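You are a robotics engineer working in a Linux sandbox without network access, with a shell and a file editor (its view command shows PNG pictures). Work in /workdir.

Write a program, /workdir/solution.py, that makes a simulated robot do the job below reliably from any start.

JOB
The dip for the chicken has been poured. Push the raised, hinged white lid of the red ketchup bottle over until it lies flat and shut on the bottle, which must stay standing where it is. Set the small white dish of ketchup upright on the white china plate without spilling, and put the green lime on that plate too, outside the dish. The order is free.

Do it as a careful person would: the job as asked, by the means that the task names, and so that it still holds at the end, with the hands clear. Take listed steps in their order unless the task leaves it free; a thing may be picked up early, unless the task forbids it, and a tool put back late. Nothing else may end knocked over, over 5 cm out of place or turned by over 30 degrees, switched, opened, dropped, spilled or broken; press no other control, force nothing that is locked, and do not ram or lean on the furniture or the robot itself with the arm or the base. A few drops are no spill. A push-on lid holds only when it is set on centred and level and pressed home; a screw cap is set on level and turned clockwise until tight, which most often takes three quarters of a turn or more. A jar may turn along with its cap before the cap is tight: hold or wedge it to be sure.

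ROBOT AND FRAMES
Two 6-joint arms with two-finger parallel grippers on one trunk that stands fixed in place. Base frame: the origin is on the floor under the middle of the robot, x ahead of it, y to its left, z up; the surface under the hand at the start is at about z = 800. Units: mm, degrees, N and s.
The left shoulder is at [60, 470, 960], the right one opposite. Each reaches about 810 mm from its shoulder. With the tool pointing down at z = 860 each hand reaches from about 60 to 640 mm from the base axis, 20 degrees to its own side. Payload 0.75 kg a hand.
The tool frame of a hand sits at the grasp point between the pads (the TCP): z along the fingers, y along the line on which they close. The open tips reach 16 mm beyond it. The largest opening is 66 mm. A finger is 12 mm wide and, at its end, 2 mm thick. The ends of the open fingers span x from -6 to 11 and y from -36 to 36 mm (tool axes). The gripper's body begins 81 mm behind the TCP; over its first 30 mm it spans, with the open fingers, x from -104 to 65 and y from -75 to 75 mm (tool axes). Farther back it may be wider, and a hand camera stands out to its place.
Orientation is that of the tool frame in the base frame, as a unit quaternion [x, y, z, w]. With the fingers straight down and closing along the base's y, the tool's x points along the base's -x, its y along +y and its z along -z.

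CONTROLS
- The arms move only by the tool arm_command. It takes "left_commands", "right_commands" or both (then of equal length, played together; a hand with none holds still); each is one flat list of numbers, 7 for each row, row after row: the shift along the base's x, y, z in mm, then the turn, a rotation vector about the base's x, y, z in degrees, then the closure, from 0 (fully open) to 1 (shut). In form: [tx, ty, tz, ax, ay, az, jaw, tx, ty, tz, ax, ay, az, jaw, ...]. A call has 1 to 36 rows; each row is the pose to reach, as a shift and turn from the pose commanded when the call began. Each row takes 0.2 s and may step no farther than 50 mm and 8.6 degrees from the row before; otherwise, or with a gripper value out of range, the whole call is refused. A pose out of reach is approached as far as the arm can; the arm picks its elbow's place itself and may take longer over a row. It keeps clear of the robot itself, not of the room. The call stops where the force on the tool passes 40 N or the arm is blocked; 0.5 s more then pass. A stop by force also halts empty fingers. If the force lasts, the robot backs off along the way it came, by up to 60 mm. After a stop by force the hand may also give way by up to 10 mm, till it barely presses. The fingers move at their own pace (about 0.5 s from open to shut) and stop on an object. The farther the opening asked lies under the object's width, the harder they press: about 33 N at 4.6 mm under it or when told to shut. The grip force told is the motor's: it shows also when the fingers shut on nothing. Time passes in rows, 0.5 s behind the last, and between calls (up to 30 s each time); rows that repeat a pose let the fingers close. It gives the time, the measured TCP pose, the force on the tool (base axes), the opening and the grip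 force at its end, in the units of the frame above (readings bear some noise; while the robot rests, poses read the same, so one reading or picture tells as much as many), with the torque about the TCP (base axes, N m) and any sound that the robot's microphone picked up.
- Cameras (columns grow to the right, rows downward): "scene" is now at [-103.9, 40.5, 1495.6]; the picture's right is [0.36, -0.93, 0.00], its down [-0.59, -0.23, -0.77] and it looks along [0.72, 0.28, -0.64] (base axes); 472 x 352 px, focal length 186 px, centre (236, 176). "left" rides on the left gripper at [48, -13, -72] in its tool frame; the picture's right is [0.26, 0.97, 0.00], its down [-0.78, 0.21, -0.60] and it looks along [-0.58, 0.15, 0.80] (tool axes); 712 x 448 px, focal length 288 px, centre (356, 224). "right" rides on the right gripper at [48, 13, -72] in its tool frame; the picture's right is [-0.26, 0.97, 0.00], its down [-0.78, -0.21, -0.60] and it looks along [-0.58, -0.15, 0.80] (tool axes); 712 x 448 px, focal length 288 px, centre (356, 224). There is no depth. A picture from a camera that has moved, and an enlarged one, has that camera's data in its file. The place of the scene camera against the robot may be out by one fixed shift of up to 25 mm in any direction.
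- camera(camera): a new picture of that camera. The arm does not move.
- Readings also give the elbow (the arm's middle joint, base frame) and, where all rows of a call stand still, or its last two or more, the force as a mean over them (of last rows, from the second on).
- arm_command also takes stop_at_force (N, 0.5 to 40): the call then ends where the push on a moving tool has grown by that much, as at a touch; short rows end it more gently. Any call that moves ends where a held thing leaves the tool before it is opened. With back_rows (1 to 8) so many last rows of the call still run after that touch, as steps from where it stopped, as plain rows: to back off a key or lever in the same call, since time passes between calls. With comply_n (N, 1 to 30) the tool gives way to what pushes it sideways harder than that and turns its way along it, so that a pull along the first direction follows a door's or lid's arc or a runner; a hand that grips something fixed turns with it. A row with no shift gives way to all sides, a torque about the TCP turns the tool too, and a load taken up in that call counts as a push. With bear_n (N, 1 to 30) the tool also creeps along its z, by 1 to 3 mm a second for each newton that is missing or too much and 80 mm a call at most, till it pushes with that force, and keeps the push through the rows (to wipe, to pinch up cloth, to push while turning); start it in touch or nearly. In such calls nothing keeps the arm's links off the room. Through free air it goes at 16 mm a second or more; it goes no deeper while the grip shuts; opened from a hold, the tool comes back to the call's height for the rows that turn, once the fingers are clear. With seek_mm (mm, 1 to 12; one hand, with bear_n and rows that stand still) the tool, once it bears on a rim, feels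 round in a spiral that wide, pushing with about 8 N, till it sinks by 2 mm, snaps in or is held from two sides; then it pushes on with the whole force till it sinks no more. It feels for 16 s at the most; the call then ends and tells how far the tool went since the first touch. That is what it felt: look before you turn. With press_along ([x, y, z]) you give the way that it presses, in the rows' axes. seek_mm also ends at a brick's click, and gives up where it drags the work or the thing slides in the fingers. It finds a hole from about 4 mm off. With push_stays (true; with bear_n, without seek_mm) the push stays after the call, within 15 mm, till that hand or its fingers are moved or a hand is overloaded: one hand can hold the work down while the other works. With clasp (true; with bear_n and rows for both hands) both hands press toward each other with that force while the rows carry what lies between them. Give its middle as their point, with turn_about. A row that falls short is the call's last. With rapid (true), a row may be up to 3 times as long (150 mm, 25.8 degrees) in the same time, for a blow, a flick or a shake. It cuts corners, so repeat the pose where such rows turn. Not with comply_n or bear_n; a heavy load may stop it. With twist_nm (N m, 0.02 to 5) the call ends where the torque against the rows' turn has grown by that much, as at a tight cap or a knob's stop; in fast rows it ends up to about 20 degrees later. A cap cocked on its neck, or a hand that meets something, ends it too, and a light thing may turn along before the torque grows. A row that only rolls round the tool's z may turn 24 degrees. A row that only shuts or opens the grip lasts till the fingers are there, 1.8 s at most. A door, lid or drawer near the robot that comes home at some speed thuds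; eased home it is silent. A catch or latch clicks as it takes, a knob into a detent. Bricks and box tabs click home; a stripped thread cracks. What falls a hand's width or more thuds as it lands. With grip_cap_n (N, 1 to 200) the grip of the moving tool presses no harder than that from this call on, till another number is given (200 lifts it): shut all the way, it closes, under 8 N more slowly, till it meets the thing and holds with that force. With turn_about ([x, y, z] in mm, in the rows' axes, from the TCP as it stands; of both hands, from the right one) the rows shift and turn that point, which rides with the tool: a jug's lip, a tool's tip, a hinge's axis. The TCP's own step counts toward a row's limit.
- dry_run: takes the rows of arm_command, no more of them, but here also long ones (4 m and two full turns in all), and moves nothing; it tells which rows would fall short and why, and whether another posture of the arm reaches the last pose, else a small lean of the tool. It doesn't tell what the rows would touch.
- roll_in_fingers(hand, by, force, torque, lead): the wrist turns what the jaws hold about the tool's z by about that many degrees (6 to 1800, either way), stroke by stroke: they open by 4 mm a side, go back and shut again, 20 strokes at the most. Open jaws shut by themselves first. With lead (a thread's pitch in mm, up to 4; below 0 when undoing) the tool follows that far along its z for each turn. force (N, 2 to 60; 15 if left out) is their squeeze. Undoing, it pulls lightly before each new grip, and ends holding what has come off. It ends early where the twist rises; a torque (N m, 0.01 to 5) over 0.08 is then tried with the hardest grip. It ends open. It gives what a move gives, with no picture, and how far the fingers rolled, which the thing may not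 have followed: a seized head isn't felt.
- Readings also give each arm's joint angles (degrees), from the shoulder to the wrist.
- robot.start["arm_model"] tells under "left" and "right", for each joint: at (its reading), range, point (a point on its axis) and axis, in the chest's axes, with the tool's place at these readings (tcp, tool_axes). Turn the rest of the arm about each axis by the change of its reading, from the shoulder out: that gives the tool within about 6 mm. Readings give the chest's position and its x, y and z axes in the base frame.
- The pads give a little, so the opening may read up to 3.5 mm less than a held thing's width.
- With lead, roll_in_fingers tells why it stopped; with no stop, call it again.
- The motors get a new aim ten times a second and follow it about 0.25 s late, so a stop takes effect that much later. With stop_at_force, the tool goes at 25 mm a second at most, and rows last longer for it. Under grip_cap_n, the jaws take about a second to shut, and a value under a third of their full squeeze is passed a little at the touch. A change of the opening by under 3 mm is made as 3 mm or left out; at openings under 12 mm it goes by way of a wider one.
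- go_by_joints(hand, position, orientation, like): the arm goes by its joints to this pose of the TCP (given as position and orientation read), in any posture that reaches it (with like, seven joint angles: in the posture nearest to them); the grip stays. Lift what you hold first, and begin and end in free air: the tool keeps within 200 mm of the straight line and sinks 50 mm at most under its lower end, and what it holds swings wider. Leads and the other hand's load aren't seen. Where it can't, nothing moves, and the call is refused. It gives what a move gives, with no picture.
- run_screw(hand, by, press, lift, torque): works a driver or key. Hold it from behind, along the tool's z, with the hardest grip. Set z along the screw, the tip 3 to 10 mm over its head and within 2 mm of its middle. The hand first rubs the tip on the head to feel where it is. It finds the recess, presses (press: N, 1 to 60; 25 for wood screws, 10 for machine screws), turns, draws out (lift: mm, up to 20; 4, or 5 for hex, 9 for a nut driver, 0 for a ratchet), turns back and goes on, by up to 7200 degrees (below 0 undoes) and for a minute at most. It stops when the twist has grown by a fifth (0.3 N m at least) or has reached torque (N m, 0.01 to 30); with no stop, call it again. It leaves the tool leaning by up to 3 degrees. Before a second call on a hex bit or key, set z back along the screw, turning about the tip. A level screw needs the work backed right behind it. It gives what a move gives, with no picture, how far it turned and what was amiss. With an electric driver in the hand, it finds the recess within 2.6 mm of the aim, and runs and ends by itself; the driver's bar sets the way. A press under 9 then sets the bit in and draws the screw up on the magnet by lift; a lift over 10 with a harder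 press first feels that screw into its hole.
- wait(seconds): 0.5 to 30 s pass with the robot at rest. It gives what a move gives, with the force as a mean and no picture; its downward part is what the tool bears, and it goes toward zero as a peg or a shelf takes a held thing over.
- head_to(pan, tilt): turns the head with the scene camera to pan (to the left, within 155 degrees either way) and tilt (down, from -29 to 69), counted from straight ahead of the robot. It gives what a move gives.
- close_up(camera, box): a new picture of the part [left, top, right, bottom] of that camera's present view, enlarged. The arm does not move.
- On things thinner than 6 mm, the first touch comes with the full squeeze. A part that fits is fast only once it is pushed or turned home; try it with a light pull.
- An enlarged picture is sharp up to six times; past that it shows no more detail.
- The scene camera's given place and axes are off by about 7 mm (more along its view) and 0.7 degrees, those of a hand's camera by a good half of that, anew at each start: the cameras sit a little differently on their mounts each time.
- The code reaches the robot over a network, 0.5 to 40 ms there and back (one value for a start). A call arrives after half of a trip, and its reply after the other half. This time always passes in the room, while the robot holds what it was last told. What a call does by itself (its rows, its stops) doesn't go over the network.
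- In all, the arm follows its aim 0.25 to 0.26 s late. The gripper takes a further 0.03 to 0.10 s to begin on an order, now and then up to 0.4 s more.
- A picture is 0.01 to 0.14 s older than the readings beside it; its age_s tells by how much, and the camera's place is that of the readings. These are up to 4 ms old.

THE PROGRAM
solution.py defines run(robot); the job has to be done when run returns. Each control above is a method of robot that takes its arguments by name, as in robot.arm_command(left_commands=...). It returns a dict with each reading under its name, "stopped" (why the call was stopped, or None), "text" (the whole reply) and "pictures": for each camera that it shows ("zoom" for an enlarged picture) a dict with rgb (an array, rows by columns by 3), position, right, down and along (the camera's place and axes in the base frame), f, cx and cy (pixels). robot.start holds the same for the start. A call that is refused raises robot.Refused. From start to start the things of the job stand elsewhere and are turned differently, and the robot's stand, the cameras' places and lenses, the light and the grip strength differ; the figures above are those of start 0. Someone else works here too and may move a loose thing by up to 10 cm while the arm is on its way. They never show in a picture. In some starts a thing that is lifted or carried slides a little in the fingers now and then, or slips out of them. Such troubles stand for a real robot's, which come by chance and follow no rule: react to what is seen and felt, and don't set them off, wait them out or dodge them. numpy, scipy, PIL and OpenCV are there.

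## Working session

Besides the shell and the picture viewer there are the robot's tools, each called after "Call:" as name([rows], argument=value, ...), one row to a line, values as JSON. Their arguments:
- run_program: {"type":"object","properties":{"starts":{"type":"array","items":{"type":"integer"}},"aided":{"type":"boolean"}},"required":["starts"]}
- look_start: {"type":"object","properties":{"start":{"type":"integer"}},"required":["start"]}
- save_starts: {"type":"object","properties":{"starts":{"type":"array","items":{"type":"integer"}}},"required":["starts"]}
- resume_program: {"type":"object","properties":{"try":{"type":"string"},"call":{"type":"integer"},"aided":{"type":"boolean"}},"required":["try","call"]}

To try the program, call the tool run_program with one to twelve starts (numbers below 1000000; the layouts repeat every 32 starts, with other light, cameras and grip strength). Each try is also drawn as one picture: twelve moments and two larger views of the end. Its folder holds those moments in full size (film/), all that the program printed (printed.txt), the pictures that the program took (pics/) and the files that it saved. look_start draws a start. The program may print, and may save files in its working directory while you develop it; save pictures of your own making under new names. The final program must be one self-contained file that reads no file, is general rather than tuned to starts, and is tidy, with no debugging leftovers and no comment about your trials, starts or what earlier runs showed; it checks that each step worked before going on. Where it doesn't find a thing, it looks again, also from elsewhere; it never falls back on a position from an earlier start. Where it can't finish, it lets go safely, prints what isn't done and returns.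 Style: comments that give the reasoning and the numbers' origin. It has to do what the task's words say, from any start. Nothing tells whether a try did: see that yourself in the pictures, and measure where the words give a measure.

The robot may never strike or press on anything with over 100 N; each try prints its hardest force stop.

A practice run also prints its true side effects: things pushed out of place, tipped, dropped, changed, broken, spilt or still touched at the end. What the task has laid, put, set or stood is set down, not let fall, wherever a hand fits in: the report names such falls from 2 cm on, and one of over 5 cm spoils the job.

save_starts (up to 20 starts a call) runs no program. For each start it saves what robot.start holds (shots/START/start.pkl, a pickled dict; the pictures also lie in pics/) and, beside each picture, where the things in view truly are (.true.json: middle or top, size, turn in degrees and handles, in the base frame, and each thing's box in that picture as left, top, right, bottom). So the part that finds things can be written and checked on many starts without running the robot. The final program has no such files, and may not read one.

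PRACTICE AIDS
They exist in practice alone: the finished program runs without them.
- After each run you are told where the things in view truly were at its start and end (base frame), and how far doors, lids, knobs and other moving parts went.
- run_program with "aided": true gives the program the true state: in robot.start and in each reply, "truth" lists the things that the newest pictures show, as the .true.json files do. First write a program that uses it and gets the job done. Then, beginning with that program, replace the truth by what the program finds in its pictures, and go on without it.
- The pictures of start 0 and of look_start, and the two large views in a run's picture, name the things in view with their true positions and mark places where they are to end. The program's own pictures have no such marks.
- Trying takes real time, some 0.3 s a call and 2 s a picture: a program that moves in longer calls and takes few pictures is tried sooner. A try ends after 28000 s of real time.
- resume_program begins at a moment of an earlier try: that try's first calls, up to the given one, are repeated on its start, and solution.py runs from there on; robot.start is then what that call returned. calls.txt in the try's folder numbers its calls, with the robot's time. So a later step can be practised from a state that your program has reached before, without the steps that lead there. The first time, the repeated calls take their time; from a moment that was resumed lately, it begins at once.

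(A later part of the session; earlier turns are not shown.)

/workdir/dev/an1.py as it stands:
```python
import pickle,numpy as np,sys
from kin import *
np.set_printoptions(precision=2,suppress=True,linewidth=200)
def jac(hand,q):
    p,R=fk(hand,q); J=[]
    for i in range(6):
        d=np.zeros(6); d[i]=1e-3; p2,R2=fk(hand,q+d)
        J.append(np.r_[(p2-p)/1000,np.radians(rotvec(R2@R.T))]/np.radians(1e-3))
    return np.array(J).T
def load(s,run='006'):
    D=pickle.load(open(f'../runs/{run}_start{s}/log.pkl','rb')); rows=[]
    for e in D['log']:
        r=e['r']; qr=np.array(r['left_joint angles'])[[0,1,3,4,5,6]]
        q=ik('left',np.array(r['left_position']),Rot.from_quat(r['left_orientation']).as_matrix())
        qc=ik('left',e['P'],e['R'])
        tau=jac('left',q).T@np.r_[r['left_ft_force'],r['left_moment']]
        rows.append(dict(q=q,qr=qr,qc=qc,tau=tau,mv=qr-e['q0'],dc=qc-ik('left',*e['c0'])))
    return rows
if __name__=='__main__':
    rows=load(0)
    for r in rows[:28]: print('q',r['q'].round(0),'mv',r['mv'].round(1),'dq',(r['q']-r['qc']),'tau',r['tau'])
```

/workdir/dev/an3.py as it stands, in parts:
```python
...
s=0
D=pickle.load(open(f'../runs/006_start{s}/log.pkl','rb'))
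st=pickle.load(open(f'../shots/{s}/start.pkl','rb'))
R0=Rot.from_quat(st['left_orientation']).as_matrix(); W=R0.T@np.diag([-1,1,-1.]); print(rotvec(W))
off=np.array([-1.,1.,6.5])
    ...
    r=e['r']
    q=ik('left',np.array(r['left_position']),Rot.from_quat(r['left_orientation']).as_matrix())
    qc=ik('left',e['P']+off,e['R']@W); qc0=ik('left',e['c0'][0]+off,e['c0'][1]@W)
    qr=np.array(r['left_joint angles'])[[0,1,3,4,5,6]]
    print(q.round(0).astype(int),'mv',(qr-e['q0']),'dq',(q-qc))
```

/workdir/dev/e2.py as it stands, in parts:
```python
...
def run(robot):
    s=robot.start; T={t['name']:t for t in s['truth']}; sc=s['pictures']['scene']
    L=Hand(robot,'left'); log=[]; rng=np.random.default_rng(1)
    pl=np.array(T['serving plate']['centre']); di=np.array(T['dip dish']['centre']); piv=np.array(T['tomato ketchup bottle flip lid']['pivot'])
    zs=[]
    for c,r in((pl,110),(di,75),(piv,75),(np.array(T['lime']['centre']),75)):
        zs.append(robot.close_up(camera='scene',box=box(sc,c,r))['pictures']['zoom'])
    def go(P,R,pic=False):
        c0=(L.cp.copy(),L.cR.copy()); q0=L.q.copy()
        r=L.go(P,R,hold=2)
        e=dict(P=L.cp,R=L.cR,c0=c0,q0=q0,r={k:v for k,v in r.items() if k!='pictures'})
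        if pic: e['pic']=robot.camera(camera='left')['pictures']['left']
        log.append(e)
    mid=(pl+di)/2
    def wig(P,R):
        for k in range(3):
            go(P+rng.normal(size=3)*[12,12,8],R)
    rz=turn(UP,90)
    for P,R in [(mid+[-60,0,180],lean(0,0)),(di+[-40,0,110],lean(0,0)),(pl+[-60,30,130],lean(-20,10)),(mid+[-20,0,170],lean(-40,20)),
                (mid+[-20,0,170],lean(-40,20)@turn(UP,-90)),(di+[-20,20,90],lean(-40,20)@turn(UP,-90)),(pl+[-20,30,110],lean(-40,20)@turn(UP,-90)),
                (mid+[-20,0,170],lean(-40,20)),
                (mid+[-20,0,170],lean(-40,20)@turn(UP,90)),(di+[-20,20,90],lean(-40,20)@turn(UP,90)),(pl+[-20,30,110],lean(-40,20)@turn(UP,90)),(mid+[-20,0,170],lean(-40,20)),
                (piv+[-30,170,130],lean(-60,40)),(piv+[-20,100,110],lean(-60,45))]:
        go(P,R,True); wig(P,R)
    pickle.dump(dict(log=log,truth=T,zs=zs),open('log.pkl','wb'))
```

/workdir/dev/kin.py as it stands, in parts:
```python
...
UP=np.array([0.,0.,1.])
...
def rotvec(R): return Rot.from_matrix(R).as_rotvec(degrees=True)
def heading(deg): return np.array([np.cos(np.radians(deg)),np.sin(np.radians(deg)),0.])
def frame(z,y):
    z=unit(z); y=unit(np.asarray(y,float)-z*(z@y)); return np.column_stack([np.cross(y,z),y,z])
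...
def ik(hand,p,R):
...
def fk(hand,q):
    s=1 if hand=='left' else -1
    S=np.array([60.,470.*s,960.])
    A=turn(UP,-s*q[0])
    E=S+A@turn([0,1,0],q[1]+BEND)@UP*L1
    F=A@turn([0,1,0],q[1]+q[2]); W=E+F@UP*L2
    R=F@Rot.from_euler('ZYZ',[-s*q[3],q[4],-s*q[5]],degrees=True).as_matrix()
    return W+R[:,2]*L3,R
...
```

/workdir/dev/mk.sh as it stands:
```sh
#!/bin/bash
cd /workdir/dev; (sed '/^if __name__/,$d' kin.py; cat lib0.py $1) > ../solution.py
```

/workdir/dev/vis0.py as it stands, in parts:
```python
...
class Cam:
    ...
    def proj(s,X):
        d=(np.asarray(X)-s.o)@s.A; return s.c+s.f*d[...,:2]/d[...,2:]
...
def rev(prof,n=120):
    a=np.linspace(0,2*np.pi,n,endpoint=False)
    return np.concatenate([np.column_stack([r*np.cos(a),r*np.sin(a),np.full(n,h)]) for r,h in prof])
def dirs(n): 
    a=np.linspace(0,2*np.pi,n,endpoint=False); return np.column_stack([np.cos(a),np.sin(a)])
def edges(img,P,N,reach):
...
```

View /tmp/m1.png

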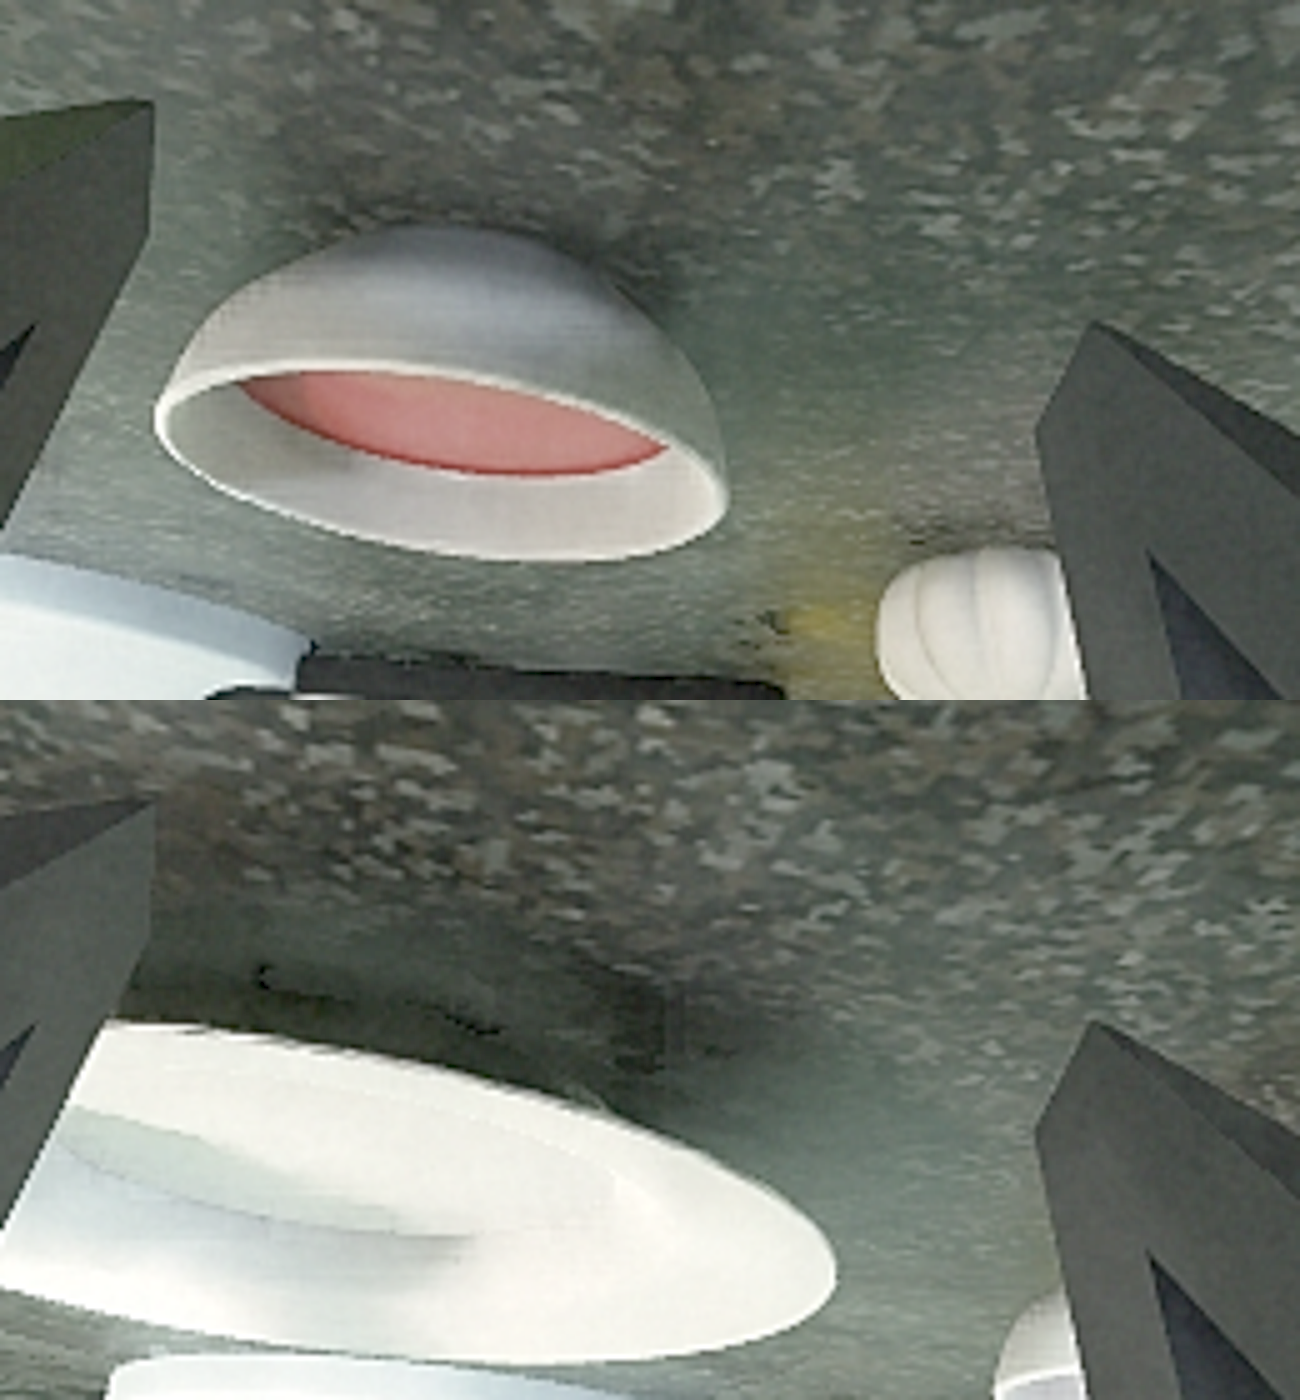

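View /tmp/m.png

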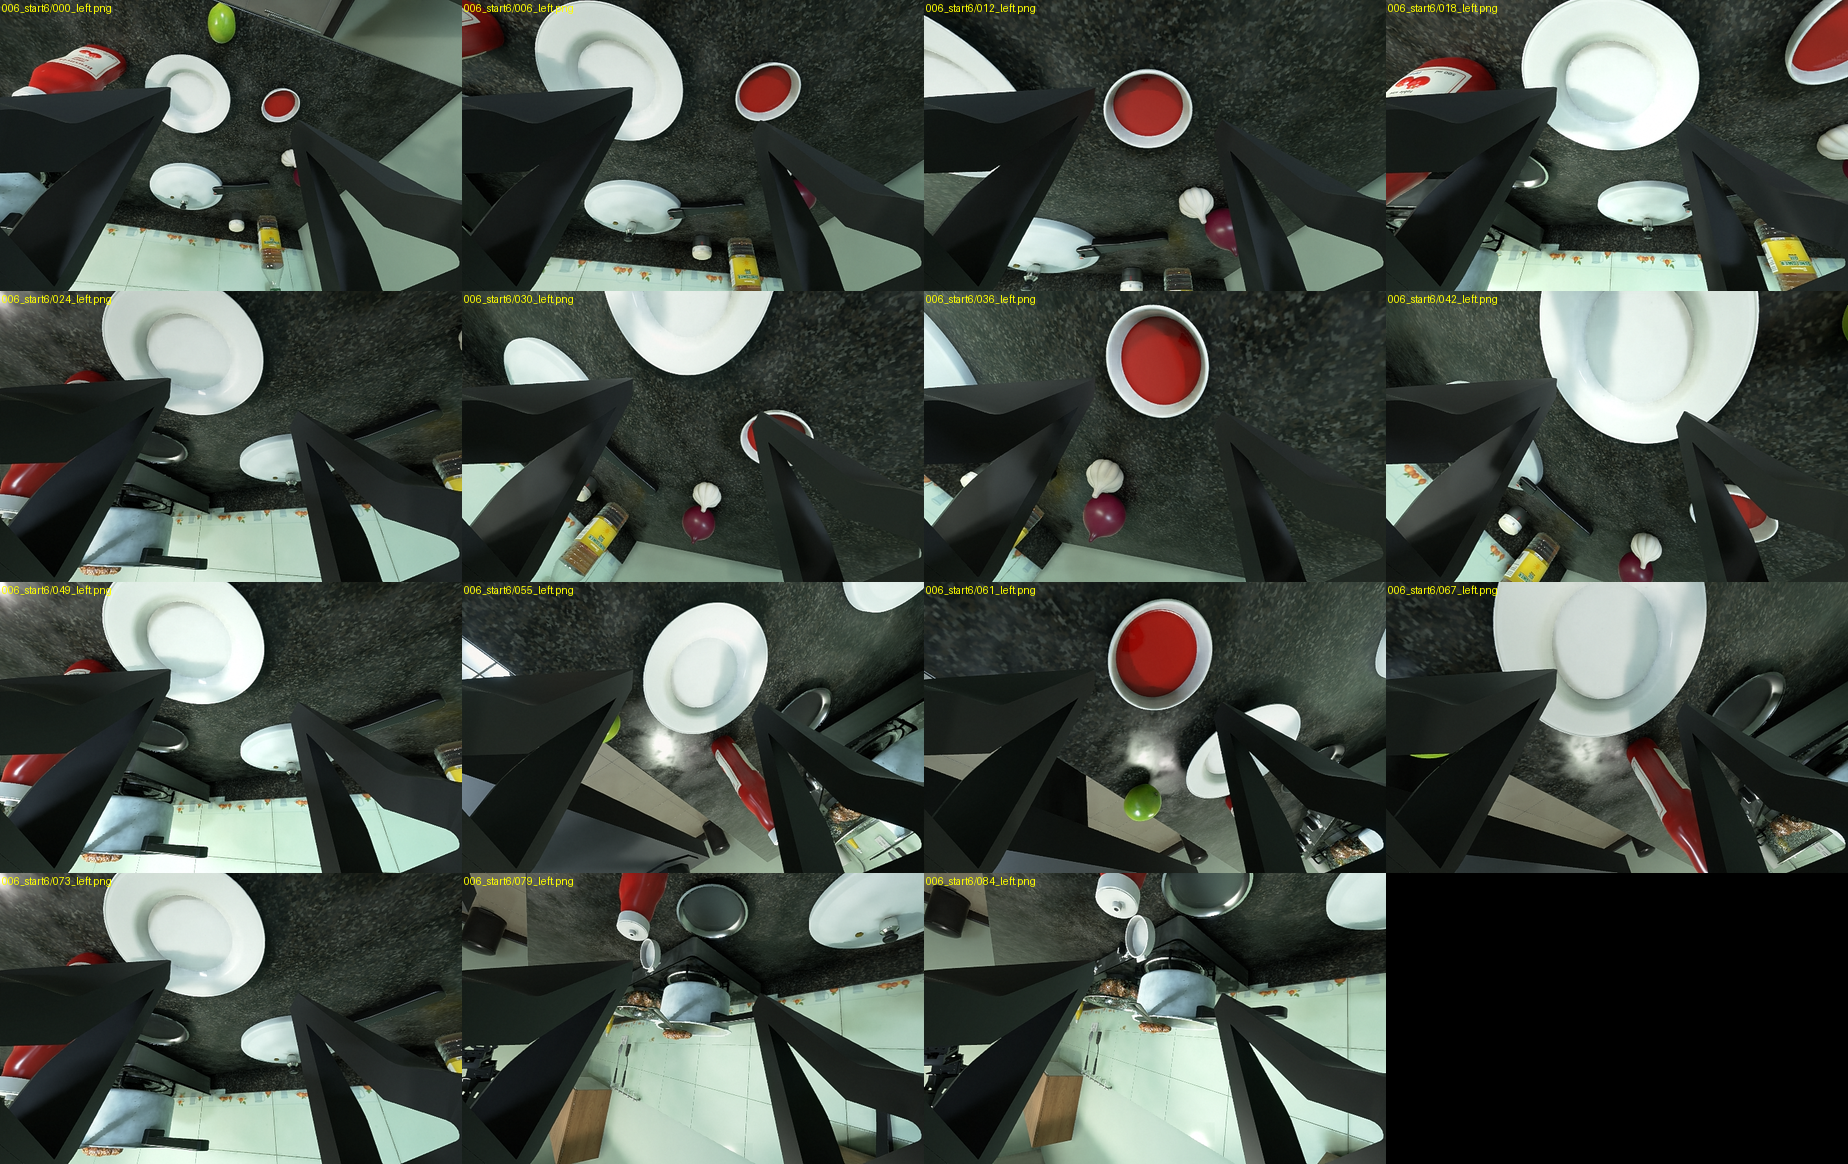

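```bash
cd /workdir/dev; cat > cal1.py <<'E'
from vis0 import *
import copy
def moved(cam,x):
    c=copy.copy(cam); c.o=cam.o+x[:3]; c.A=Rot.from_rotvec(x[3:6],degrees=True).as_matrix()@cam.A; return c
def plate(k): return rev([(k[0],24.5),(k[0],22.5)],240)
def dish(k): return rev([(k[1],29.3),(k[1]-.8,30),(k[2],22),(k[3],14),(k[4],6)],180)
N=dirs(90)
def support(cam,X):
    uv=cam.proj(X); return uv[(uv@N.T).argmax(0)]
data=[]
for s in (0,6,26,22):
    D=pickle.load(open(f'../runs/006_start{s}/log.pkl','rb')); T=D['truth']
    item=[]
    for z,name in zip(D['zs'][:2],('serving plate','dip dish')):
        cam=Cam(z); g=cam.rgb.astype(np.float32).max(2); g=cv2.GaussianBlur(g,(0,0),.8)
        m=cv2.morphologyEx((g>105).astype('uint8'),cv2.MORPH_OPEN,np.ones((3,3)))
        cs,_=cv2.findContours(m,cv2.RETR_EXTERNAL,cv2.CHAIN_APPROX_NONE)
        c=max(cs,key=lambda c:cv2.contourArea(c)*(cv2.pointPolygonTest(c,(236,176),True)>-20))[:,0].astype(float)
        E=c[(c@N.T).argmax(0)]
        E,st,_=edges(g,E,N,5)
        item.append((cam,np.array(T[name]['centre'][:2]+[800]),E))
    data.append(item)
def res(x):
    k=x[:5]; out=[]
    for i,item in enumerate(data):
        for (cam,c,E),M in zip(item,(plate(k),dish(k))):
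            out.append(((support(moved(cam,x[5+6*i:11+6*i]),M+c)-E)*N).sum(1))
    return np.r_[np.concatenate(out),x[5:]*np.tile([.01,.01,.01,.3,.3,.3],4)]
o=least_squares(res,np.r_[93,41.5,39,34,26,np.zeros(24)],loss='soft_l1',f_scale=.5,diff_step=None,x_scale=1)
print(o.x[:5]); print(o.x[5:].reshape(4,6)); r=res(o.x)[:-24].reshape(8,-1); print(np.sqrt((r**2).mean(1)))
print(r[0].round(1)); print(r[1].round(1))
pickle.dump(o.x,open('cal1.pkl','wb'))
# rectify plate and dish at their floor / ketchup heights
ims=[]
for i,item in enumerate(data[:2]):
    for (cam,c,E),h,R in zip(item,(8,20),(100,50)):
        cam=moved(cam,o.x[5+6*i:11+6*i])
        a=np.linspace(-R,R,401); X=np.stack([*np.meshgrid(-a,-a)[::-1],np.full((401,401),h)],-1)+c
        uv=cam.proj(X).astype(np.float32); im=cv2.remap(cam.rgb,uv[...,0],uv[...,1],cv2.INTER_CUBIC)
        for rr in range(10,R+1,10):
            for t in dirs(24): cv2.circle(im,tuple((200+t*rr*200/R).round().astype(int)),1,(0,0,255),-1)
        ims.append(im)
Image.fromarray(np.hstack(ims)).save('/tmp/m.png')
E
time python3 cal1.py
```

```text
[94.64 42.56 38.66 37.64 22.21]
[[  1.11  15.38  -8.39  -0.45  -0.09  -0.93]
 [ -1.93  -2.95 -13.73  -0.05  -0.27  -1.02]
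 [  8.68  12.16 -20.97  -1.09  -0.08  -0.36]
 [ -5.78  -4.34  -7.94  -0.26   0.05  -0.74]]
[0.24 0.53 0.23 0.43 0.21 0.38 0.27 0.48]
[-0.5 -0.5 -0.4 -0.3 -0.4 -0.5 -0.  -0.3 -0.6 -0.5 -0.3 -0.3 -0.4 -0.3 -0.1  0.1  0.2 -0.1  0.2  0.2  0.2  0.2  0.1  0.1  0.1  0.1  0.2  0.   0.1  0.1 -0.1  0.  -0.1 -0.1  0.1 -0.2 -0.2 -0.2 -0.2
 -0.2 -0.2 -0.1 -0.1 -0.1  0.1  0.1 -0.1 -0.4 -0.4 -0.4 -0.3 -0.3 -0.2 -0.1 -0.2 -0.1  0.3  0.  -0.1 -0.1 -0.1 -0.1 -0.2 -0.  -0.2 -0.2 -0.2 -0.2 -0.2 -0.3 -0.2 -0.2 -0.2 -0.3 -0.   0.   0.1  0.1
  0.1  0.4  0.2  0.3  0.3  0.4  0.1  0.4  0.1  0.  -0.2 -0.2]
[ 0.7  0.5  0.2 -0.1 -0.2 -0.1 -0.4 -1.7 -1.7 -1.  -0.6 -0.2 -0.   0.2  0.1  0.4  0.5  0.2  0.2  0.1  0.   0.3 -0.2 -0.3  0.3  0.   0.4  0.1  0.2  0.3  0.2  0.5  0.2 -0.1 -0.2 -0.3 -0.7 -1.  -1.7
 -0.5  0.3  0.3  0.3  0.4  0.7  1.2  0.7  0.4  0.4  0.4  0.4  0.4  0.5  0.4  0.5  0.3  0.4  0.2  0.1 -0.1 -0.1 -0.2 -0.4 -0.5 -0.4 -0.5 -0.8 -0.3 -0.3 -0.6 -0.4 -0.2 -0.1  0.1  0.2  0.4  0.5  0.6
  0.7  1.   0.6  0.6  0.7  0.6  0.5  0.3  0.2  0.1  0.3  0.5]
real	0m2.720s
user	0m3.049s
sys	0m0.268s
```

View /tmp/m.png

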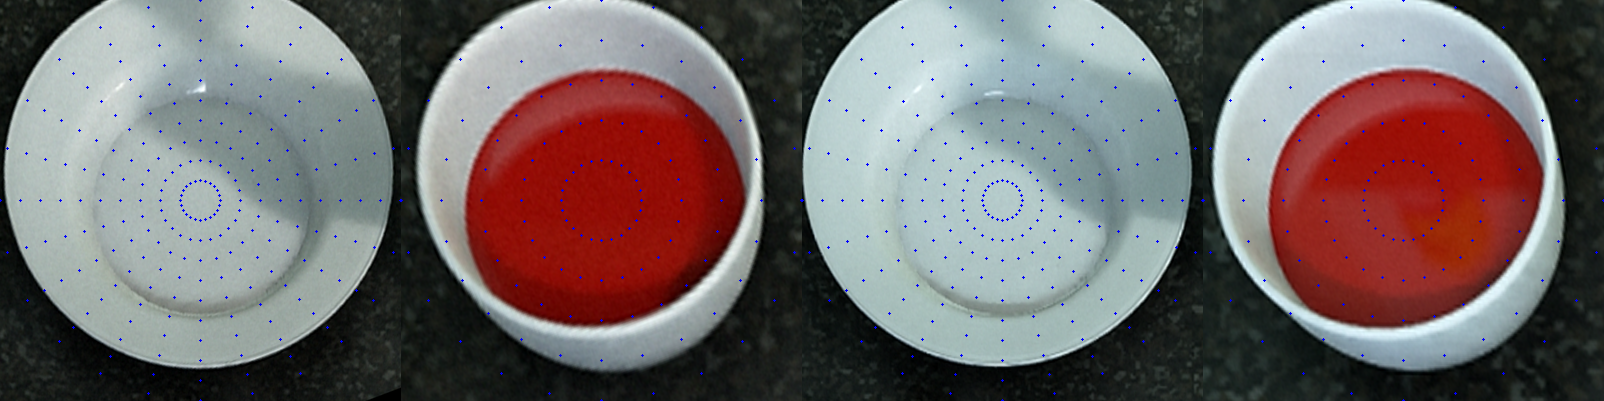

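```bash
cd /workdir/dev; cat >> vis0.py <<'E'
import copy
def moved(cam,x,about=None):
    c=copy.copy(cam); W=Rot.from_rotvec(x[3:6],degrees=True).as_matrix(); a=cam.o if about is None else about
    c.o=a+W@(cam.o-a)+x[:3]; c.A=W@cam.A; return c
N=dirs(90)
def support(cam,X):
    uv=cam.proj(X); i=(uv@N.T).argmax(0); return uv[i],i
PLATE=rev([(95,24.),(95,22.5)],240)
DISH=rev([(42.5,29.3),(41.7,30),(40.3,22),(36.5,14),(30,6)],180)
def gray(cam): return cv2.GaussianBlur(cam.rgb.astype(np.float32).max(2),(0,0),.7)
E
cat > cal2.py <<'E'
from vis0 import *
import sys
def campose(cam,objs,tcp):
    g=gray(cam); best=None
    rng=np.random.default_rng(0)
    for k in range(8):
        x=np.zeros(6) if k==0 else rng.normal(size=6)*[4,4,4,2,2,2]
        for reach in (25,14,8,4,3):
            c=moved(cam,x,tcp); L=[]
            for X in objs:
                if ((X-c.o)@c.A[:,2]).min()<20: continue
                P,i=support(c,X); E,st,out=edges(g,P,N,reach); ok=st>35
                L.append((X[i][ok],E[ok],N[ok]))
            Xs,Es,Ns=[np.concatenate(a) for a in zip(*L)]
            f=lambda x:np.r_[((moved(cam,x,tcp).proj(Xs)-Es)*Ns).sum(1),x*[.03,.03,.03,.1,.1,.1]]
            x=least_squares(f,x,loss='cauchy',f_scale=reach/8).x
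        r=f(x)[:-6]; sc=(abs(r)<.7).sum()
        if best is None or sc>best[0]: best=(sc,x,[len(l[0]) for l in L])
    return best
if __name__=='__main__':
  for s in (0,6,26,22):
    D=pickle.load(open(f'../runs/006_start{s}/log.pkl','rb')); T=D['truth']
    objs=[PLATE+(T['serving plate']['centre'][:2]+[800]),DISH+(T['dip dish']['centre'][:2]+[800])]
    print(s)
    for e in [e for e in D['log'] if 'pic' in e][:12]:
        r=e['r']; tcp=np.array(r['left_position']); R=Rot.from_quat(r['left_orientation']).as_matrix()
        sc,x,n=campose(Cam(e['pic']),objs,tcp)
        print('  ',np.array(r['left_joint angles'])[[0,1,3,4,5,6]].round().astype(int),sc,n,'dp',x[:3].round(1),'rot',x[3:].round(1),'tool dp',(R.T@x[:3]).round(1),'rot',(R.T@x[3:]).round(1))
E
time python3 cal2.py
```

```text
0
   [38 21 74  0 85 38] 139 [70, 80] dp [-3.4  0.9 -0.4] rot [ 0.1  0.1 -2.7] tool dp [3.4 0.9 0.4] rot [-0.1  0.2  2.7]
   [26 19 91  0 70 26] 92 [10, 90] dp [-2.3  2.9  1. ] rot [-0.8  0.5 -3.9] tool dp [ 2.2  2.9 -1.1] rot [0.8 0.5 3.9]
   [45 23 81 -4 67 27] 129 [82, 90] dp [-3.   2.4 -1.3] rot [ 0.7  0.1 -2.3] tool dp [3.8 1.3 0.7] rot [-0.2  0.3  2.4]
   [34 16 87  3 58 -7] 95 [56, 40] dp [-2.1  4.2 -2.9] rot [ 0.1 -1.  -2.7] tool dp [5.  1.9 1.3] rot [ 0.2 -0.6  2.8]
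   [34 16 87  1 58 84] 98 [37, 61] dp [ 4.6 -0.   3. ] rot [ 0.   2.7 -2.3] tool dp [-3.  -4.3 -1.6] rot [-2.1  2.4  1.7]
   [ 20  13 108   9  42  64] 90 [0, 90] dp [-2.1 -0.5  0.5] rot [-0.5 -0.1 -0.5] tool dp [ 1.8  1.1 -0.9] rot [0.4 0.5 0.3]
   [41 24 86 -2 50 92] 88 [44, 57] dp [ 0.4 -1.2  0.5] rot [ 0.9  1.2 -2.1] tool dp [ 0.7 -1.2 -0.1] rot [-1.4  0.8  1.9]
   [34 16 88  3 58 -8] 99 [59, 42] dp [-2.5  4.1 -3.1] rot [ 0.  -1.  -2.7] tool dp [5.2 1.6 1.5] rot [ 0.2 -0.7  2.8]
   [ 34  16  86   3  60 -97] 76 [77, 0] dp [ 0.6  4.6 -1.5] rot [-0.7 -0.9 -2.3] tool dp [ 3.9 -2.9  0.6] rot [-1.1 -0.6  2.2]
   [  20   14  106   10   45 -117] 127 [64, 90] dp [1.5 3.3 0.3] rot [-0.3 -1.4 -2.2] tool dp [ 3.4 -0.9 -0.6] rot [-1.2  0.1  2.3]
   [ 41  24  85   0  52 -90] 45 [45] dp [-0.7  3.  -1.6] rot [-0.3 -1.   0.4] tool dp [ 1.9 -2.8  0.8] rot [-0.9  0.5 -0.3]
   [34 16 87  4 58 -8] 95 [56, 40] dp [-1.9  4.4 -2.9] rot [ 0.1 -0.9 -2.7] tool dp [5.  2.1 1.4] rot [ 0.2 -0.6  2.7]
6
   [38 13 84  0 82 38] 153 [72, 90] dp [ 4.3 -7.1 -2.4] rot [ 1.  -5.1 -1.1] tool dp [-4.3 -7.1  2.5] rot [-1.  -5.1  1.2]
   [ 25   8 108   1  66  25] 88 [8, 90] dp [ 5.2 -7.8 -1.5] rot [ 3.3 -4.4 -2.1] tool dp [-5.2 -7.8  1.4] rot [-3.4 -4.4  2. ]
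   [44 21 84 -4 65 26] 94 [71, 40] dp [  1.6 -13.    0.8] rot [ 0.3 -4.5 -2. ] tool dp [ -5.9 -11.7   0.4] rot [-1.4 -4.1  2.3]
   [34 10 96  4 56 -8] 63 [64, 0] dp [ -0.2 -10.   -0.5] rot [ 0.8 -4.8 -1.7] tool dp [-5.8 -7.7  2.5] rot [-3.  -3.1  2.8]
   [34  9 97  2 55 84] 90 [37, 60] dp [ 4.3 -6.7  4.4] rot [ 0.8 -3.7 -1.7] tool dp [ 2.4 -8.6 -1.7] rot [ 2.3 -2.3  2.6]
   [ 18   2 122  11  39  60] 90 [0, 90] dp [ 0.9 -7.4  1.2] rot [ 4.1 -4.2 -0.6] tool dp [ 5.1 -5.5  0.6] rot [ 0.6 -5.4  2.5]
   [40 22 89 -1 49 90] 84 [45, 49] dp [ -0.1 -10.7   2.1] rot [ 0.4 -4.4 -2. ] tool dp [ 8.3 -7.1  0.2] rot [ 3.1 -2.2  2.9]
   [33 10 97  4 55 -9] 62 [62, 0] dp [ -1.7 -10.9  -0.1] rot [ 0.9 -4.8 -0.9] tool dp [-5.3 -9.4  2.2] rot [-3.3 -3.1  2.1]
   [ 33   8  96   4  58 -98] 88 [88, 0] dp [-4.6 -9.6 -2. ] rot [ 1.4 -4.7 -1. ] tool dp [-10.3   1.8   2.9] rot [-2.7  3.5  2.3]
   [  18    3  120   12   42 -120] 142 [76, 90] dp [-2.6 -7.4 -0. ] rot [ 3.4 -3.3 -2.4] tool dp [-7.3  2.6  1.1] rot [-0.3  3.8  3.7]
   [ 40  23  87   1  52 -91] 39 [39] dp [ -7.4 -13.   -1.6] rot [ 0.7 -5.1 -1.2] tool dp [-14.7   2.1   2.6] rot [-3.4  3.2  2.4]
   [34 10 97  4 55 -8] 62 [63, 0] dp [ -1.8 -11.1  -0.5] rot [ 0.9 -4.8 -0.8] tool dp [-5.3 -9.6  2.4] rot [-3.3 -3.1  2. ]
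26
   [30  7 94  0 80 30] 127 [73, 82] dp [ 6.   6.  -0.1] rot [ 2.5  1.3 -2. ] tool dp [-6.1  6.   0.1] rot [-2.5  1.4  2. ]
   [ 12   4 112   1  65  12] 108 [19, 90] dp [ 3.7  1.  -0.4] rot [ 2.8  1.4 -2.4] tool dp [-3.7  1.   0.3] rot [-2.8  1.4  2.3]
   [40 15 93 -3 62 21] 100 [80, 43] dp [ 5.6  1.9 -0.5] rot [ 3.5  0.8 -2. ] tool dp [-4.4  3.7  1.2] rot [-2.7  1.9  2.4]
   [ 24   4 104   7  55 -19] 91 [81, 16] dp [ 2.3  0.4 -4.2] rot [ 2.6  0.8 -2.5] tool dp [-0.1  1.9  4.4] rot [-0.6  2.4  2.8]
   [ 25   3 105   6  54  72] 82 [33, 52] dp [7.1 6.9 1.4] rot [ 1.6  3.2 -2.6] tool dp [-9.9 -1.4 -1. ] rot [-3.4  1.6  2.3]
   [  2   0 124  19  41  40] 90 [90] dp [ 0.  -4.  -2.3] rot [ 3.2  1.5 -0.7] tool dp [ 3.  -1.6  3. ] rot [-3.2 -1.2  1.2]
   [35 16 97  2 46 84] 86 [40, 59] dp [ 3.6  3.6 -2.5] rot [ 2.9  1.2 -2.3] tool dp [-5.1  0.4  2.5] rot [-2.8 -0.5  2.7]
   [ 24   4 104   8  54 -19] 88 [81, 10] dp [ 2.4  0.8 -4.5] rot [ 2.5  0.8 -2.6] tool dp [0.1 2.3 4.6] rot [-0.5  2.3  2.8]
   [  24    3  103    7   57 -108] 82 [82, 0] dp [-6.1 -1.4 -4.4] rot [ 2.6  0.7 -0.2] tool dp [-4.9 -5.1  3. ] rot [2.1 1.4 0.6]
   [   2    1  123   18   44 -139] 145 [71, 90] dp [-1.9 -4.6 -1.5] rot [ 1.9  1.9 -3.1] tool dp [-4.7  1.   2. ] rot [ 2.8 -0.7  3. ]
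   [ 34  17  96   3  48 -97] 50 [50] dp [-3.6 -1.  -3.8] rot [ 2.8 -0.  -0.2] tool dp [-3.  -3.2  3. ] rot [1.8 2.  0.9]
   [ 24   4 104   8  55 -19] 81 [81, 0] dp [-2.6 -0.9 -4.7] rot [ 2.4  0.8 -0.1] tool dp [ 2.9 -2.3  4.1] rot [-1.2  2.2  0.5]
22
   [29 11 88  0 80 29] 121 [58, 77] dp [ 0.5 -4.9  6.5] rot [-1.9 -0.9  2.1] tool dp [-0.6 -4.9 -6.4] rot [ 1.9 -1.  -2.1]
   [ 13  10 103   1  67  13] 100 [10, 90] dp [ 1.5 -6.7  7. ] rot [ 0.2 -1.   2.3] tool dp [-1.6 -6.8 -6.9] rot [-0.2 -1.1 -2.3]
   [38 16 92 -3 63 20] 110 [82, 54] dp [-4.  -6.8  7.7] rot [-2.1 -0.8  2.1] tool dp [ 0.2 -7.8 -7.8] rot [ 1.4 -1.5 -2.3]
   [ 24   8  99   7  56 -19] 87 [56, 34] dp [-5.2 -2.3  7. ] rot [-1.9 -1.7  2.1] tool dp [ 0.1 -5.2 -7.4] rot [-0.3 -2.5 -2.1]
   [24  8 99  6 55 72] 81 [36, 51] dp [ 2.6 -1.8 11.9] rot [-2.5  0.   2.3] tool dp [ -0.3  -6.9 -10.3] rot [ 1.6  1.1 -2.8]
   [  5   6 116  17  42  44] 90 [0, 90] dp [ 1.5 -1.3  9.6] rot [ 0.8 -1.4  0.4] tool dp [-0.  -5.2 -8.3] rot [ 0.5 -1.5  0.1]
   [34 17 97  2 46 83] 82 [45, 52] dp [ 0.8 -4.8 10.9] rot [-2.4  0.1  2.4] tool dp [ 3.1 -7.2 -9. ] rot [ 1.5  1.  -2.9]
   [ 24   8  99   8  56 -19] 85 [54, 34] dp [-5.6 -2.3  7.2] rot [-1.9 -1.7  2.1] tool dp [ 0.4 -5.5 -7.6] rot [-0.3 -2.5 -2.1]
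   [  24    7   98    7   58 -108] 85 [85, 0] dp [-1.6  2.9  5.6] rot [-2.  -1.9  0.3] tool dp [ 1.1 -1.2 -6.3] rot [-2.8 -0.2 -0.3]
   [   5    7  114   16   45 -135] 129 [51, 90] dp [-2.3  2.9  7.6] rot [ 0.3 -1.   2.8] tool dp [ 0.6 -1.  -8.4] rot [-0.7  1.7 -2.3]
   [ 33  18  95   4  49 -99] 47 [47] dp [-5.3  1.1  5.7] rot [-2.3 -1.9  0.6] tool dp [-2.6 -2.8 -6.9] rot [-3.  -0.4 -0.7]
   [ 24   8  98   8  56 -19] 84 [54, 32] dp [-5.5 -2.3  7. ] rot [-1.8 -1.7  2.1] tool dp [ 0.4 -5.5 -7.4] rot [-0.4 -2.5 -2.1]
real	0m13.638s
user	0m13.453s
sys	0m0.118s
```

```bash
cd /workdir/dev; cat > an4.py <<'E'
from an1 import *
# stiffness from changes between consecutive readings at nearly the same posture
A=[];B=[];A1=[];B1=[]
for s in (0,6,26,22):
    rows=load(s); A=[];B=[];A1=[];B1=[]
    for a,b in zip(rows,rows[1:]):
        if abs(b['q']-a['q']).max()>7 or abs(b['q'][3])>12: continue
        d=np.radians((b['q']-b['qc'])-(a['q']-a['qc'])); t=b['tau']-a['tau']
        A+=[[d[1],-d[2],0],[0,d[2],-d[4]]]; B+=[t[1]-t[2],t[2]-t[4]]
        A1.append([d[0],d[3],d[5]]);B1.append(t[0])
    k,r,*_=np.linalg.lstsq(np.array(A),np.array(B),rcond=None); print(s,k,np.sqrt(r/len(B)),np.linalg.lstsq(np.array(A1),np.array(B1),rcond=None)[0])
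E
python3 an4.py
cat > lib1.py <<'E'
import pickle
LOG=open('log.txt','w')
np.set_printoptions(precision=2,suppress=True,linewidth=200)
def log(*a): print(*a,file=LOG,flush=True)
class Hand:
    def __init__(s,robot,name):
        s.robot,s.name=robot,name; s.take(robot.start); s.jaw=0.
        s.aim=s.q.copy(); s.sag=np.zeros(6); s.band=np.array([.19,1.03,.53,.13,.27,.13])
        s.cov=np.array([np.diag([(.6*b+.2)**2,(.12*b)**2]) for b in s.band])
    def take(s,r):
        s.r=r; n=s.name
        s.p=np.array(r[n+'_position'],float); s.R=Rot.from_quat(r[n+'_orientation']).as_matrix()
        s.width=r[n+'_width']; s.force=np.array(r[n+'_ft_force']); s.q=ik(n,s.p,s.R)
    def send(s,aims,**kw):
        P0,R0=fk(s.name,s.aim); rows=[]
        for a in aims:
            P,Q=fk(s.name,a); rows+=[*(P-P0),*rotvec(Q@R0.T),s.jaw]
        r=s.robot.arm_command(**{s.name+'_commands':[float(x) for x in rows]},**kw)
        s.take(r); s.aim=aims[-1]
        s.extra=[l for l in r['text'].split('\n') if not l.startswith(('left_','right_','chest','head','clock','left joints','right joints'))]
        return r
    def path(s,poses,step=30.,astep=5.,jaw=None,hold=1,tag='',learn=True,**kw):
        if jaw is not None: s.jaw=jaw
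        seq=[];p,R=s.p,s.R
        for P,Q in poses:
            P=np.array(P,float); w=rotvec(Q@R.T)
            n=int(max(np.linalg.norm(P-p)/step,np.linalg.norm(w)/astep))+1
            seq+=[ik(s.name,p+(P-p)*i/n,Rot.from_rotvec(w*i/n,degrees=True).as_matrix()@R) for i in range(1,n+1)]
            p,R=P,Q
        q0=s.q.copy(); q=s.q.copy(); aim=s.aim.copy(); way=np.zeros(6); run=np.zeros(6); aims=[]
        for g in seq:
            m=abs(g-q)>.04; d=np.sign(g-q)
            run=np.where(m,np.where(d==way,run,0)+abs(g-q),run)
            way=np.where(m,d,way); q=np.where(m,g,q); aim=np.where(m,g-s.sag+d*s.band,aim); aims.append(aim)
        aims+=aims[-1:]*hold
        for k in range(0,len(aims),36):
            r=s.send(aims[k:k+36],**kw)
        lag=s.q-s.aim; travel=np.linalg.norm(s.q-q0)
        if learn:
          for i in range(6):
            C=s.cov[i]; C[0,0]+=(.008*travel+.02)**2
            if way[i] and (abs(s.q[i]-q0[i])>.12 or run[i]>.6):
                H=np.array([1,-way[i]]); K=C@H/(H@C@H+.07**2); e=lag[i]-(s.sag[i]-way[i]*s.band[i])
                s.sag[i]+=K[0]*e; s.band[i]+=K[1]*e; s.cov[i]=C-np.outer(K,H@C)
            else:
                s.sag[i]=np.clip(s.sag[i],lag[i]-s.band[i],lag[i]+s.band[i])
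                if way[i]: s.sag[i]-=way[i]*.04
        log(f'{tag} t={r["clock"]} to',P.round(1),'err',(s.p-P).round(1),rotvec(s.R@Q.T).round(1),'F',s.force,'w',s.width,'q',s.q.round().astype(int),'way',way.astype(int),'eq',(s.q-seq[-1]),'band',s.band[[1,2]],r['stopped'] or '',s.extra or '')
        return r
    def go(s,P,Q=None,**kw): return s.path([(P,s.R if Q is None else Q)],**kw)
    def settle(s,P,Q,n=3,tol=1.,**kw):
        r=s.go(P,Q,**kw)
        for i in range(n):
            if np.linalg.norm(P-s.p)<tol: break
            r=s.go(P,Q,tag='  settle')
        return r
def jac(hand,q):
    p,R=fk(hand,q); return np.array([(fk(hand,q+d)[0]-p)/np.radians(1e-3)/1000 for d in np.eye(6)*1e-3]).T
def box(p, pt, r):
    d=np.array(pt)-p['position']; z=d@p['along']
    u=p['cx']+p['f']*(d@p['right'])/z; v=p['cy']+p['f']*(d@p['down'])/z; s=p['f']*r/z
    return [int(u-s),int(v-s),int(u+s),int(v+s)]
def tr(r,names=('tomato','dip','serving','lime')):
    out=[]
    for t in r.get('truth',[]):
        if t['name'].startswith(names):
            out.append(f"{t['name'][-6:]} {[int(v) for v in t['centre']]} "+(f"ang {t['now']}" if 'now' in t else f"yaw {t['yaw']} tilt {t['tilt']}"))
    log('      TRUE',' | '.join(out))
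def lean(az,t): 
    z=heading(az)*np.sin(np.radians(t))-UP*np.cos(np.radians(t))
    return frame(z,heading(az+90))
E
sed -i 's/lib0.py/lib1.py/' mk.sh
cat > e3.py <<'E'
def run(robot):
    s=robot.start; T={t['name']:t for t in s['truth']}; sc=s['pictures']['scene']
    L=Hand(robot,'left'); pics=[]
    pl=np.array(T['serving plate']['centre'])
    piv=np.array(T['tomato ketchup bottle flip lid']['pivot']); top=piv+[-20,0,9]
    def shot(hand=True,scene=True):
        if scene: robot.close_up(camera='scene',box=box(sc,piv,70))
        if hand: pics.append((L.p,L.R,L.width,robot.camera(camera='left')['pictures']['left']))
    R=lean(-45,0); P=pl+[0,0,5]-R@[-45,12,100]
    L.settle(P,R); shot(scene=False)
    for j in (.3,.7,1):
        L.go(P,R,jaw=j,hold=4); shot(scene=False)
    az=np.degrees(np.arctan2(top[1]-470,top[0]-60))
    R=lean(az,45); z=R[:,2]; low=R@[6,0,16]
    L.settle(P+[-30,0,150],R,jaw=0)
    L.settle(top+[0,0,75]-heading(az)*50,lean(az-15,35)); shot(scene=False)
    L.settle(top+[0,0,60]-heading(az)*25,R); shot(scene=False)
    L.settle(top+[65,0,55]-low,R,jaw=1); shot(scene=False)
    L.settle(top+[60,0,16]-low,R,step=10); shot()
    for x in (45,30,15,5,-7):
        tr(L.go(top+[x,0,15]-low,R,step=5,tag=f'x{x}'),'tomato')
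    shot()
    for h in (8,3,0,-3):
        tr(L.go(top+[-7,0,h]-low,R,step=3,tag=f'h{h}',learn=False),'tomato')
    shot()
    K=np.array([60,132,227,10,37,10.])
    a0=L.aim.copy(); J=jac('left',L.q)
    for F in (2,4,6,8,11,14,18,22,26):
        a=a0+np.degrees(J.T@[0,0,-F]/K)
        r=L.send([(L.aim+a)/2,a,a]); log('press',F,L.p,L.force,L.q-L.aim,L.extra,r['stopped']); tr(r,'tomato')
        if any('click' in l for l in L.extra) or r['stopped']: break
    shot()
    L.send([L.aim+(a0-L.aim)*k/4 for k in (1,2,3,4)])
    tr(L.go(top+[-7,0,40]-low,R,step=10),'tomato')
    L.settle(top+[0,0,60]-heading(az)*25,R,jaw=0); shot()
    pickle.dump(dict(pics=pics,truth=T),open('log.pkl','wb'))
E
./mk.sh e3.py
```

```text
0 [139.32 214.32  91.55] [1.03] [195.21  19.5  -39.77]
6 [142.5  192.03 111.3 ] [1.01] [128.89 -24.39   0.87]
26 [152.32 188.31 125.22] [1.09] [65.43 91.95 39.69]
22 [140.02 220.84  76.63] [0.85] [167.39  80.92 -26.38]
```

Call:
run_program(starts=[0], aided=true)

```text
start 0: the program crashed; ended at 22 s after 22 calls; force stops 0; side effects: none; picture: runs/007_start0/film.png
truly, at the start (base frame, mm): tomato ketchup bottle flip lid middle [481.0, -88.0, 1014.0], turned to 110.0 degrees (shut 0.0, open 150.0); dip dish middle [495.0, 276.0, 815.0], turned -70.0 degrees; serving plate middle [480.0, 92.0, 812.0], turned -90.0 degrees; lime middle [349.0, 246.0, 823.0], turned 93.0 degrees; tomato ketchup bottle middle [450.0, -88.0, 898.0], turned -90.0 degrees; fried drumstick middle [665.0, -612.0, 936.0], turned -90.0 degrees; middle burner knob middle [617.0, -680.0, 858.0], turned to -0.0 degrees (shut 0.0, open 170.0)
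truly, at the end (base frame, mm): tomato ketchup bottle flip lid middle [481.0, -88.0, 1014.0], turned to 110.0 degrees (shut 0.0, open 150.0); dip dish middle [495.0, 276.0, 815.0], turned -70.0 degrees; serving plate middle [480.0, 92.0, 812.0], turned -90.0 degrees; lime middle [349.0, 246.0, 823.0], turned 93.0 degrees; tomato ketchup bottle middle [450.0, -88.0, 898.0], turned -90.0 degrees; raw chicken plate middle [635.0, -143.0, 809.0], turned -90.0 degrees; skimmer middle [674.0, -355.0, 1054.0], turned 136.0 degrees; pressure cooker middle [764.0, -297.0, 993.0], turned -83.0 degrees; fried drumstick middle [665.0, -612.0, 936.0], turned -90.0 degrees; middle burner knob middle [617.0, -680.0, 858.0], turned to -0.0 degrees (shut 0.0, open 170.0)
truly, parts that move: tomato ketchup bottle flip lid turns from 0 (shut) to 150 (open) degrees: 110 at the start, 110 to 110 on the way, 110 at the end; middle burner knob turns from 0 (shut) to 170 (open) degrees: -0 at the start, -0 to -0 on the way, -0 at the end; top left unit drawer slides from 0 (shut) to 595 (open) mm: 0 at the start, 0 to 0 on the way, 0 at the end
Traceback (most recent call last):
  File "solution.py", line 121, in run
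    L.settle(top+[65,0,55]-low,R,jaw=1); shot(scene=False)
    ~~~~~~~~^^^^^^^^^^^^^^^^^^^^^^^^^^^
  File "solution.py", line 84, in settle
    r=s.go(P,Q,**kw)
  File "solution.py", line 82, in go
    def go(s,P,Q=None,**kw): return s.path([(P,s.R if Q is None else Q)],**kw)
                                    ~~~~~~^^^^^^^^^^^^^^^^^^^^^^^^^^^^^^^^^^^^
  File "solution.py", line 64, in path
    m=abs(g-q)>.04; d=np.sign(g-q)
          ~^~
TypeError: unsupported operand type(s) for -: 'NoneType' and 'float'
```

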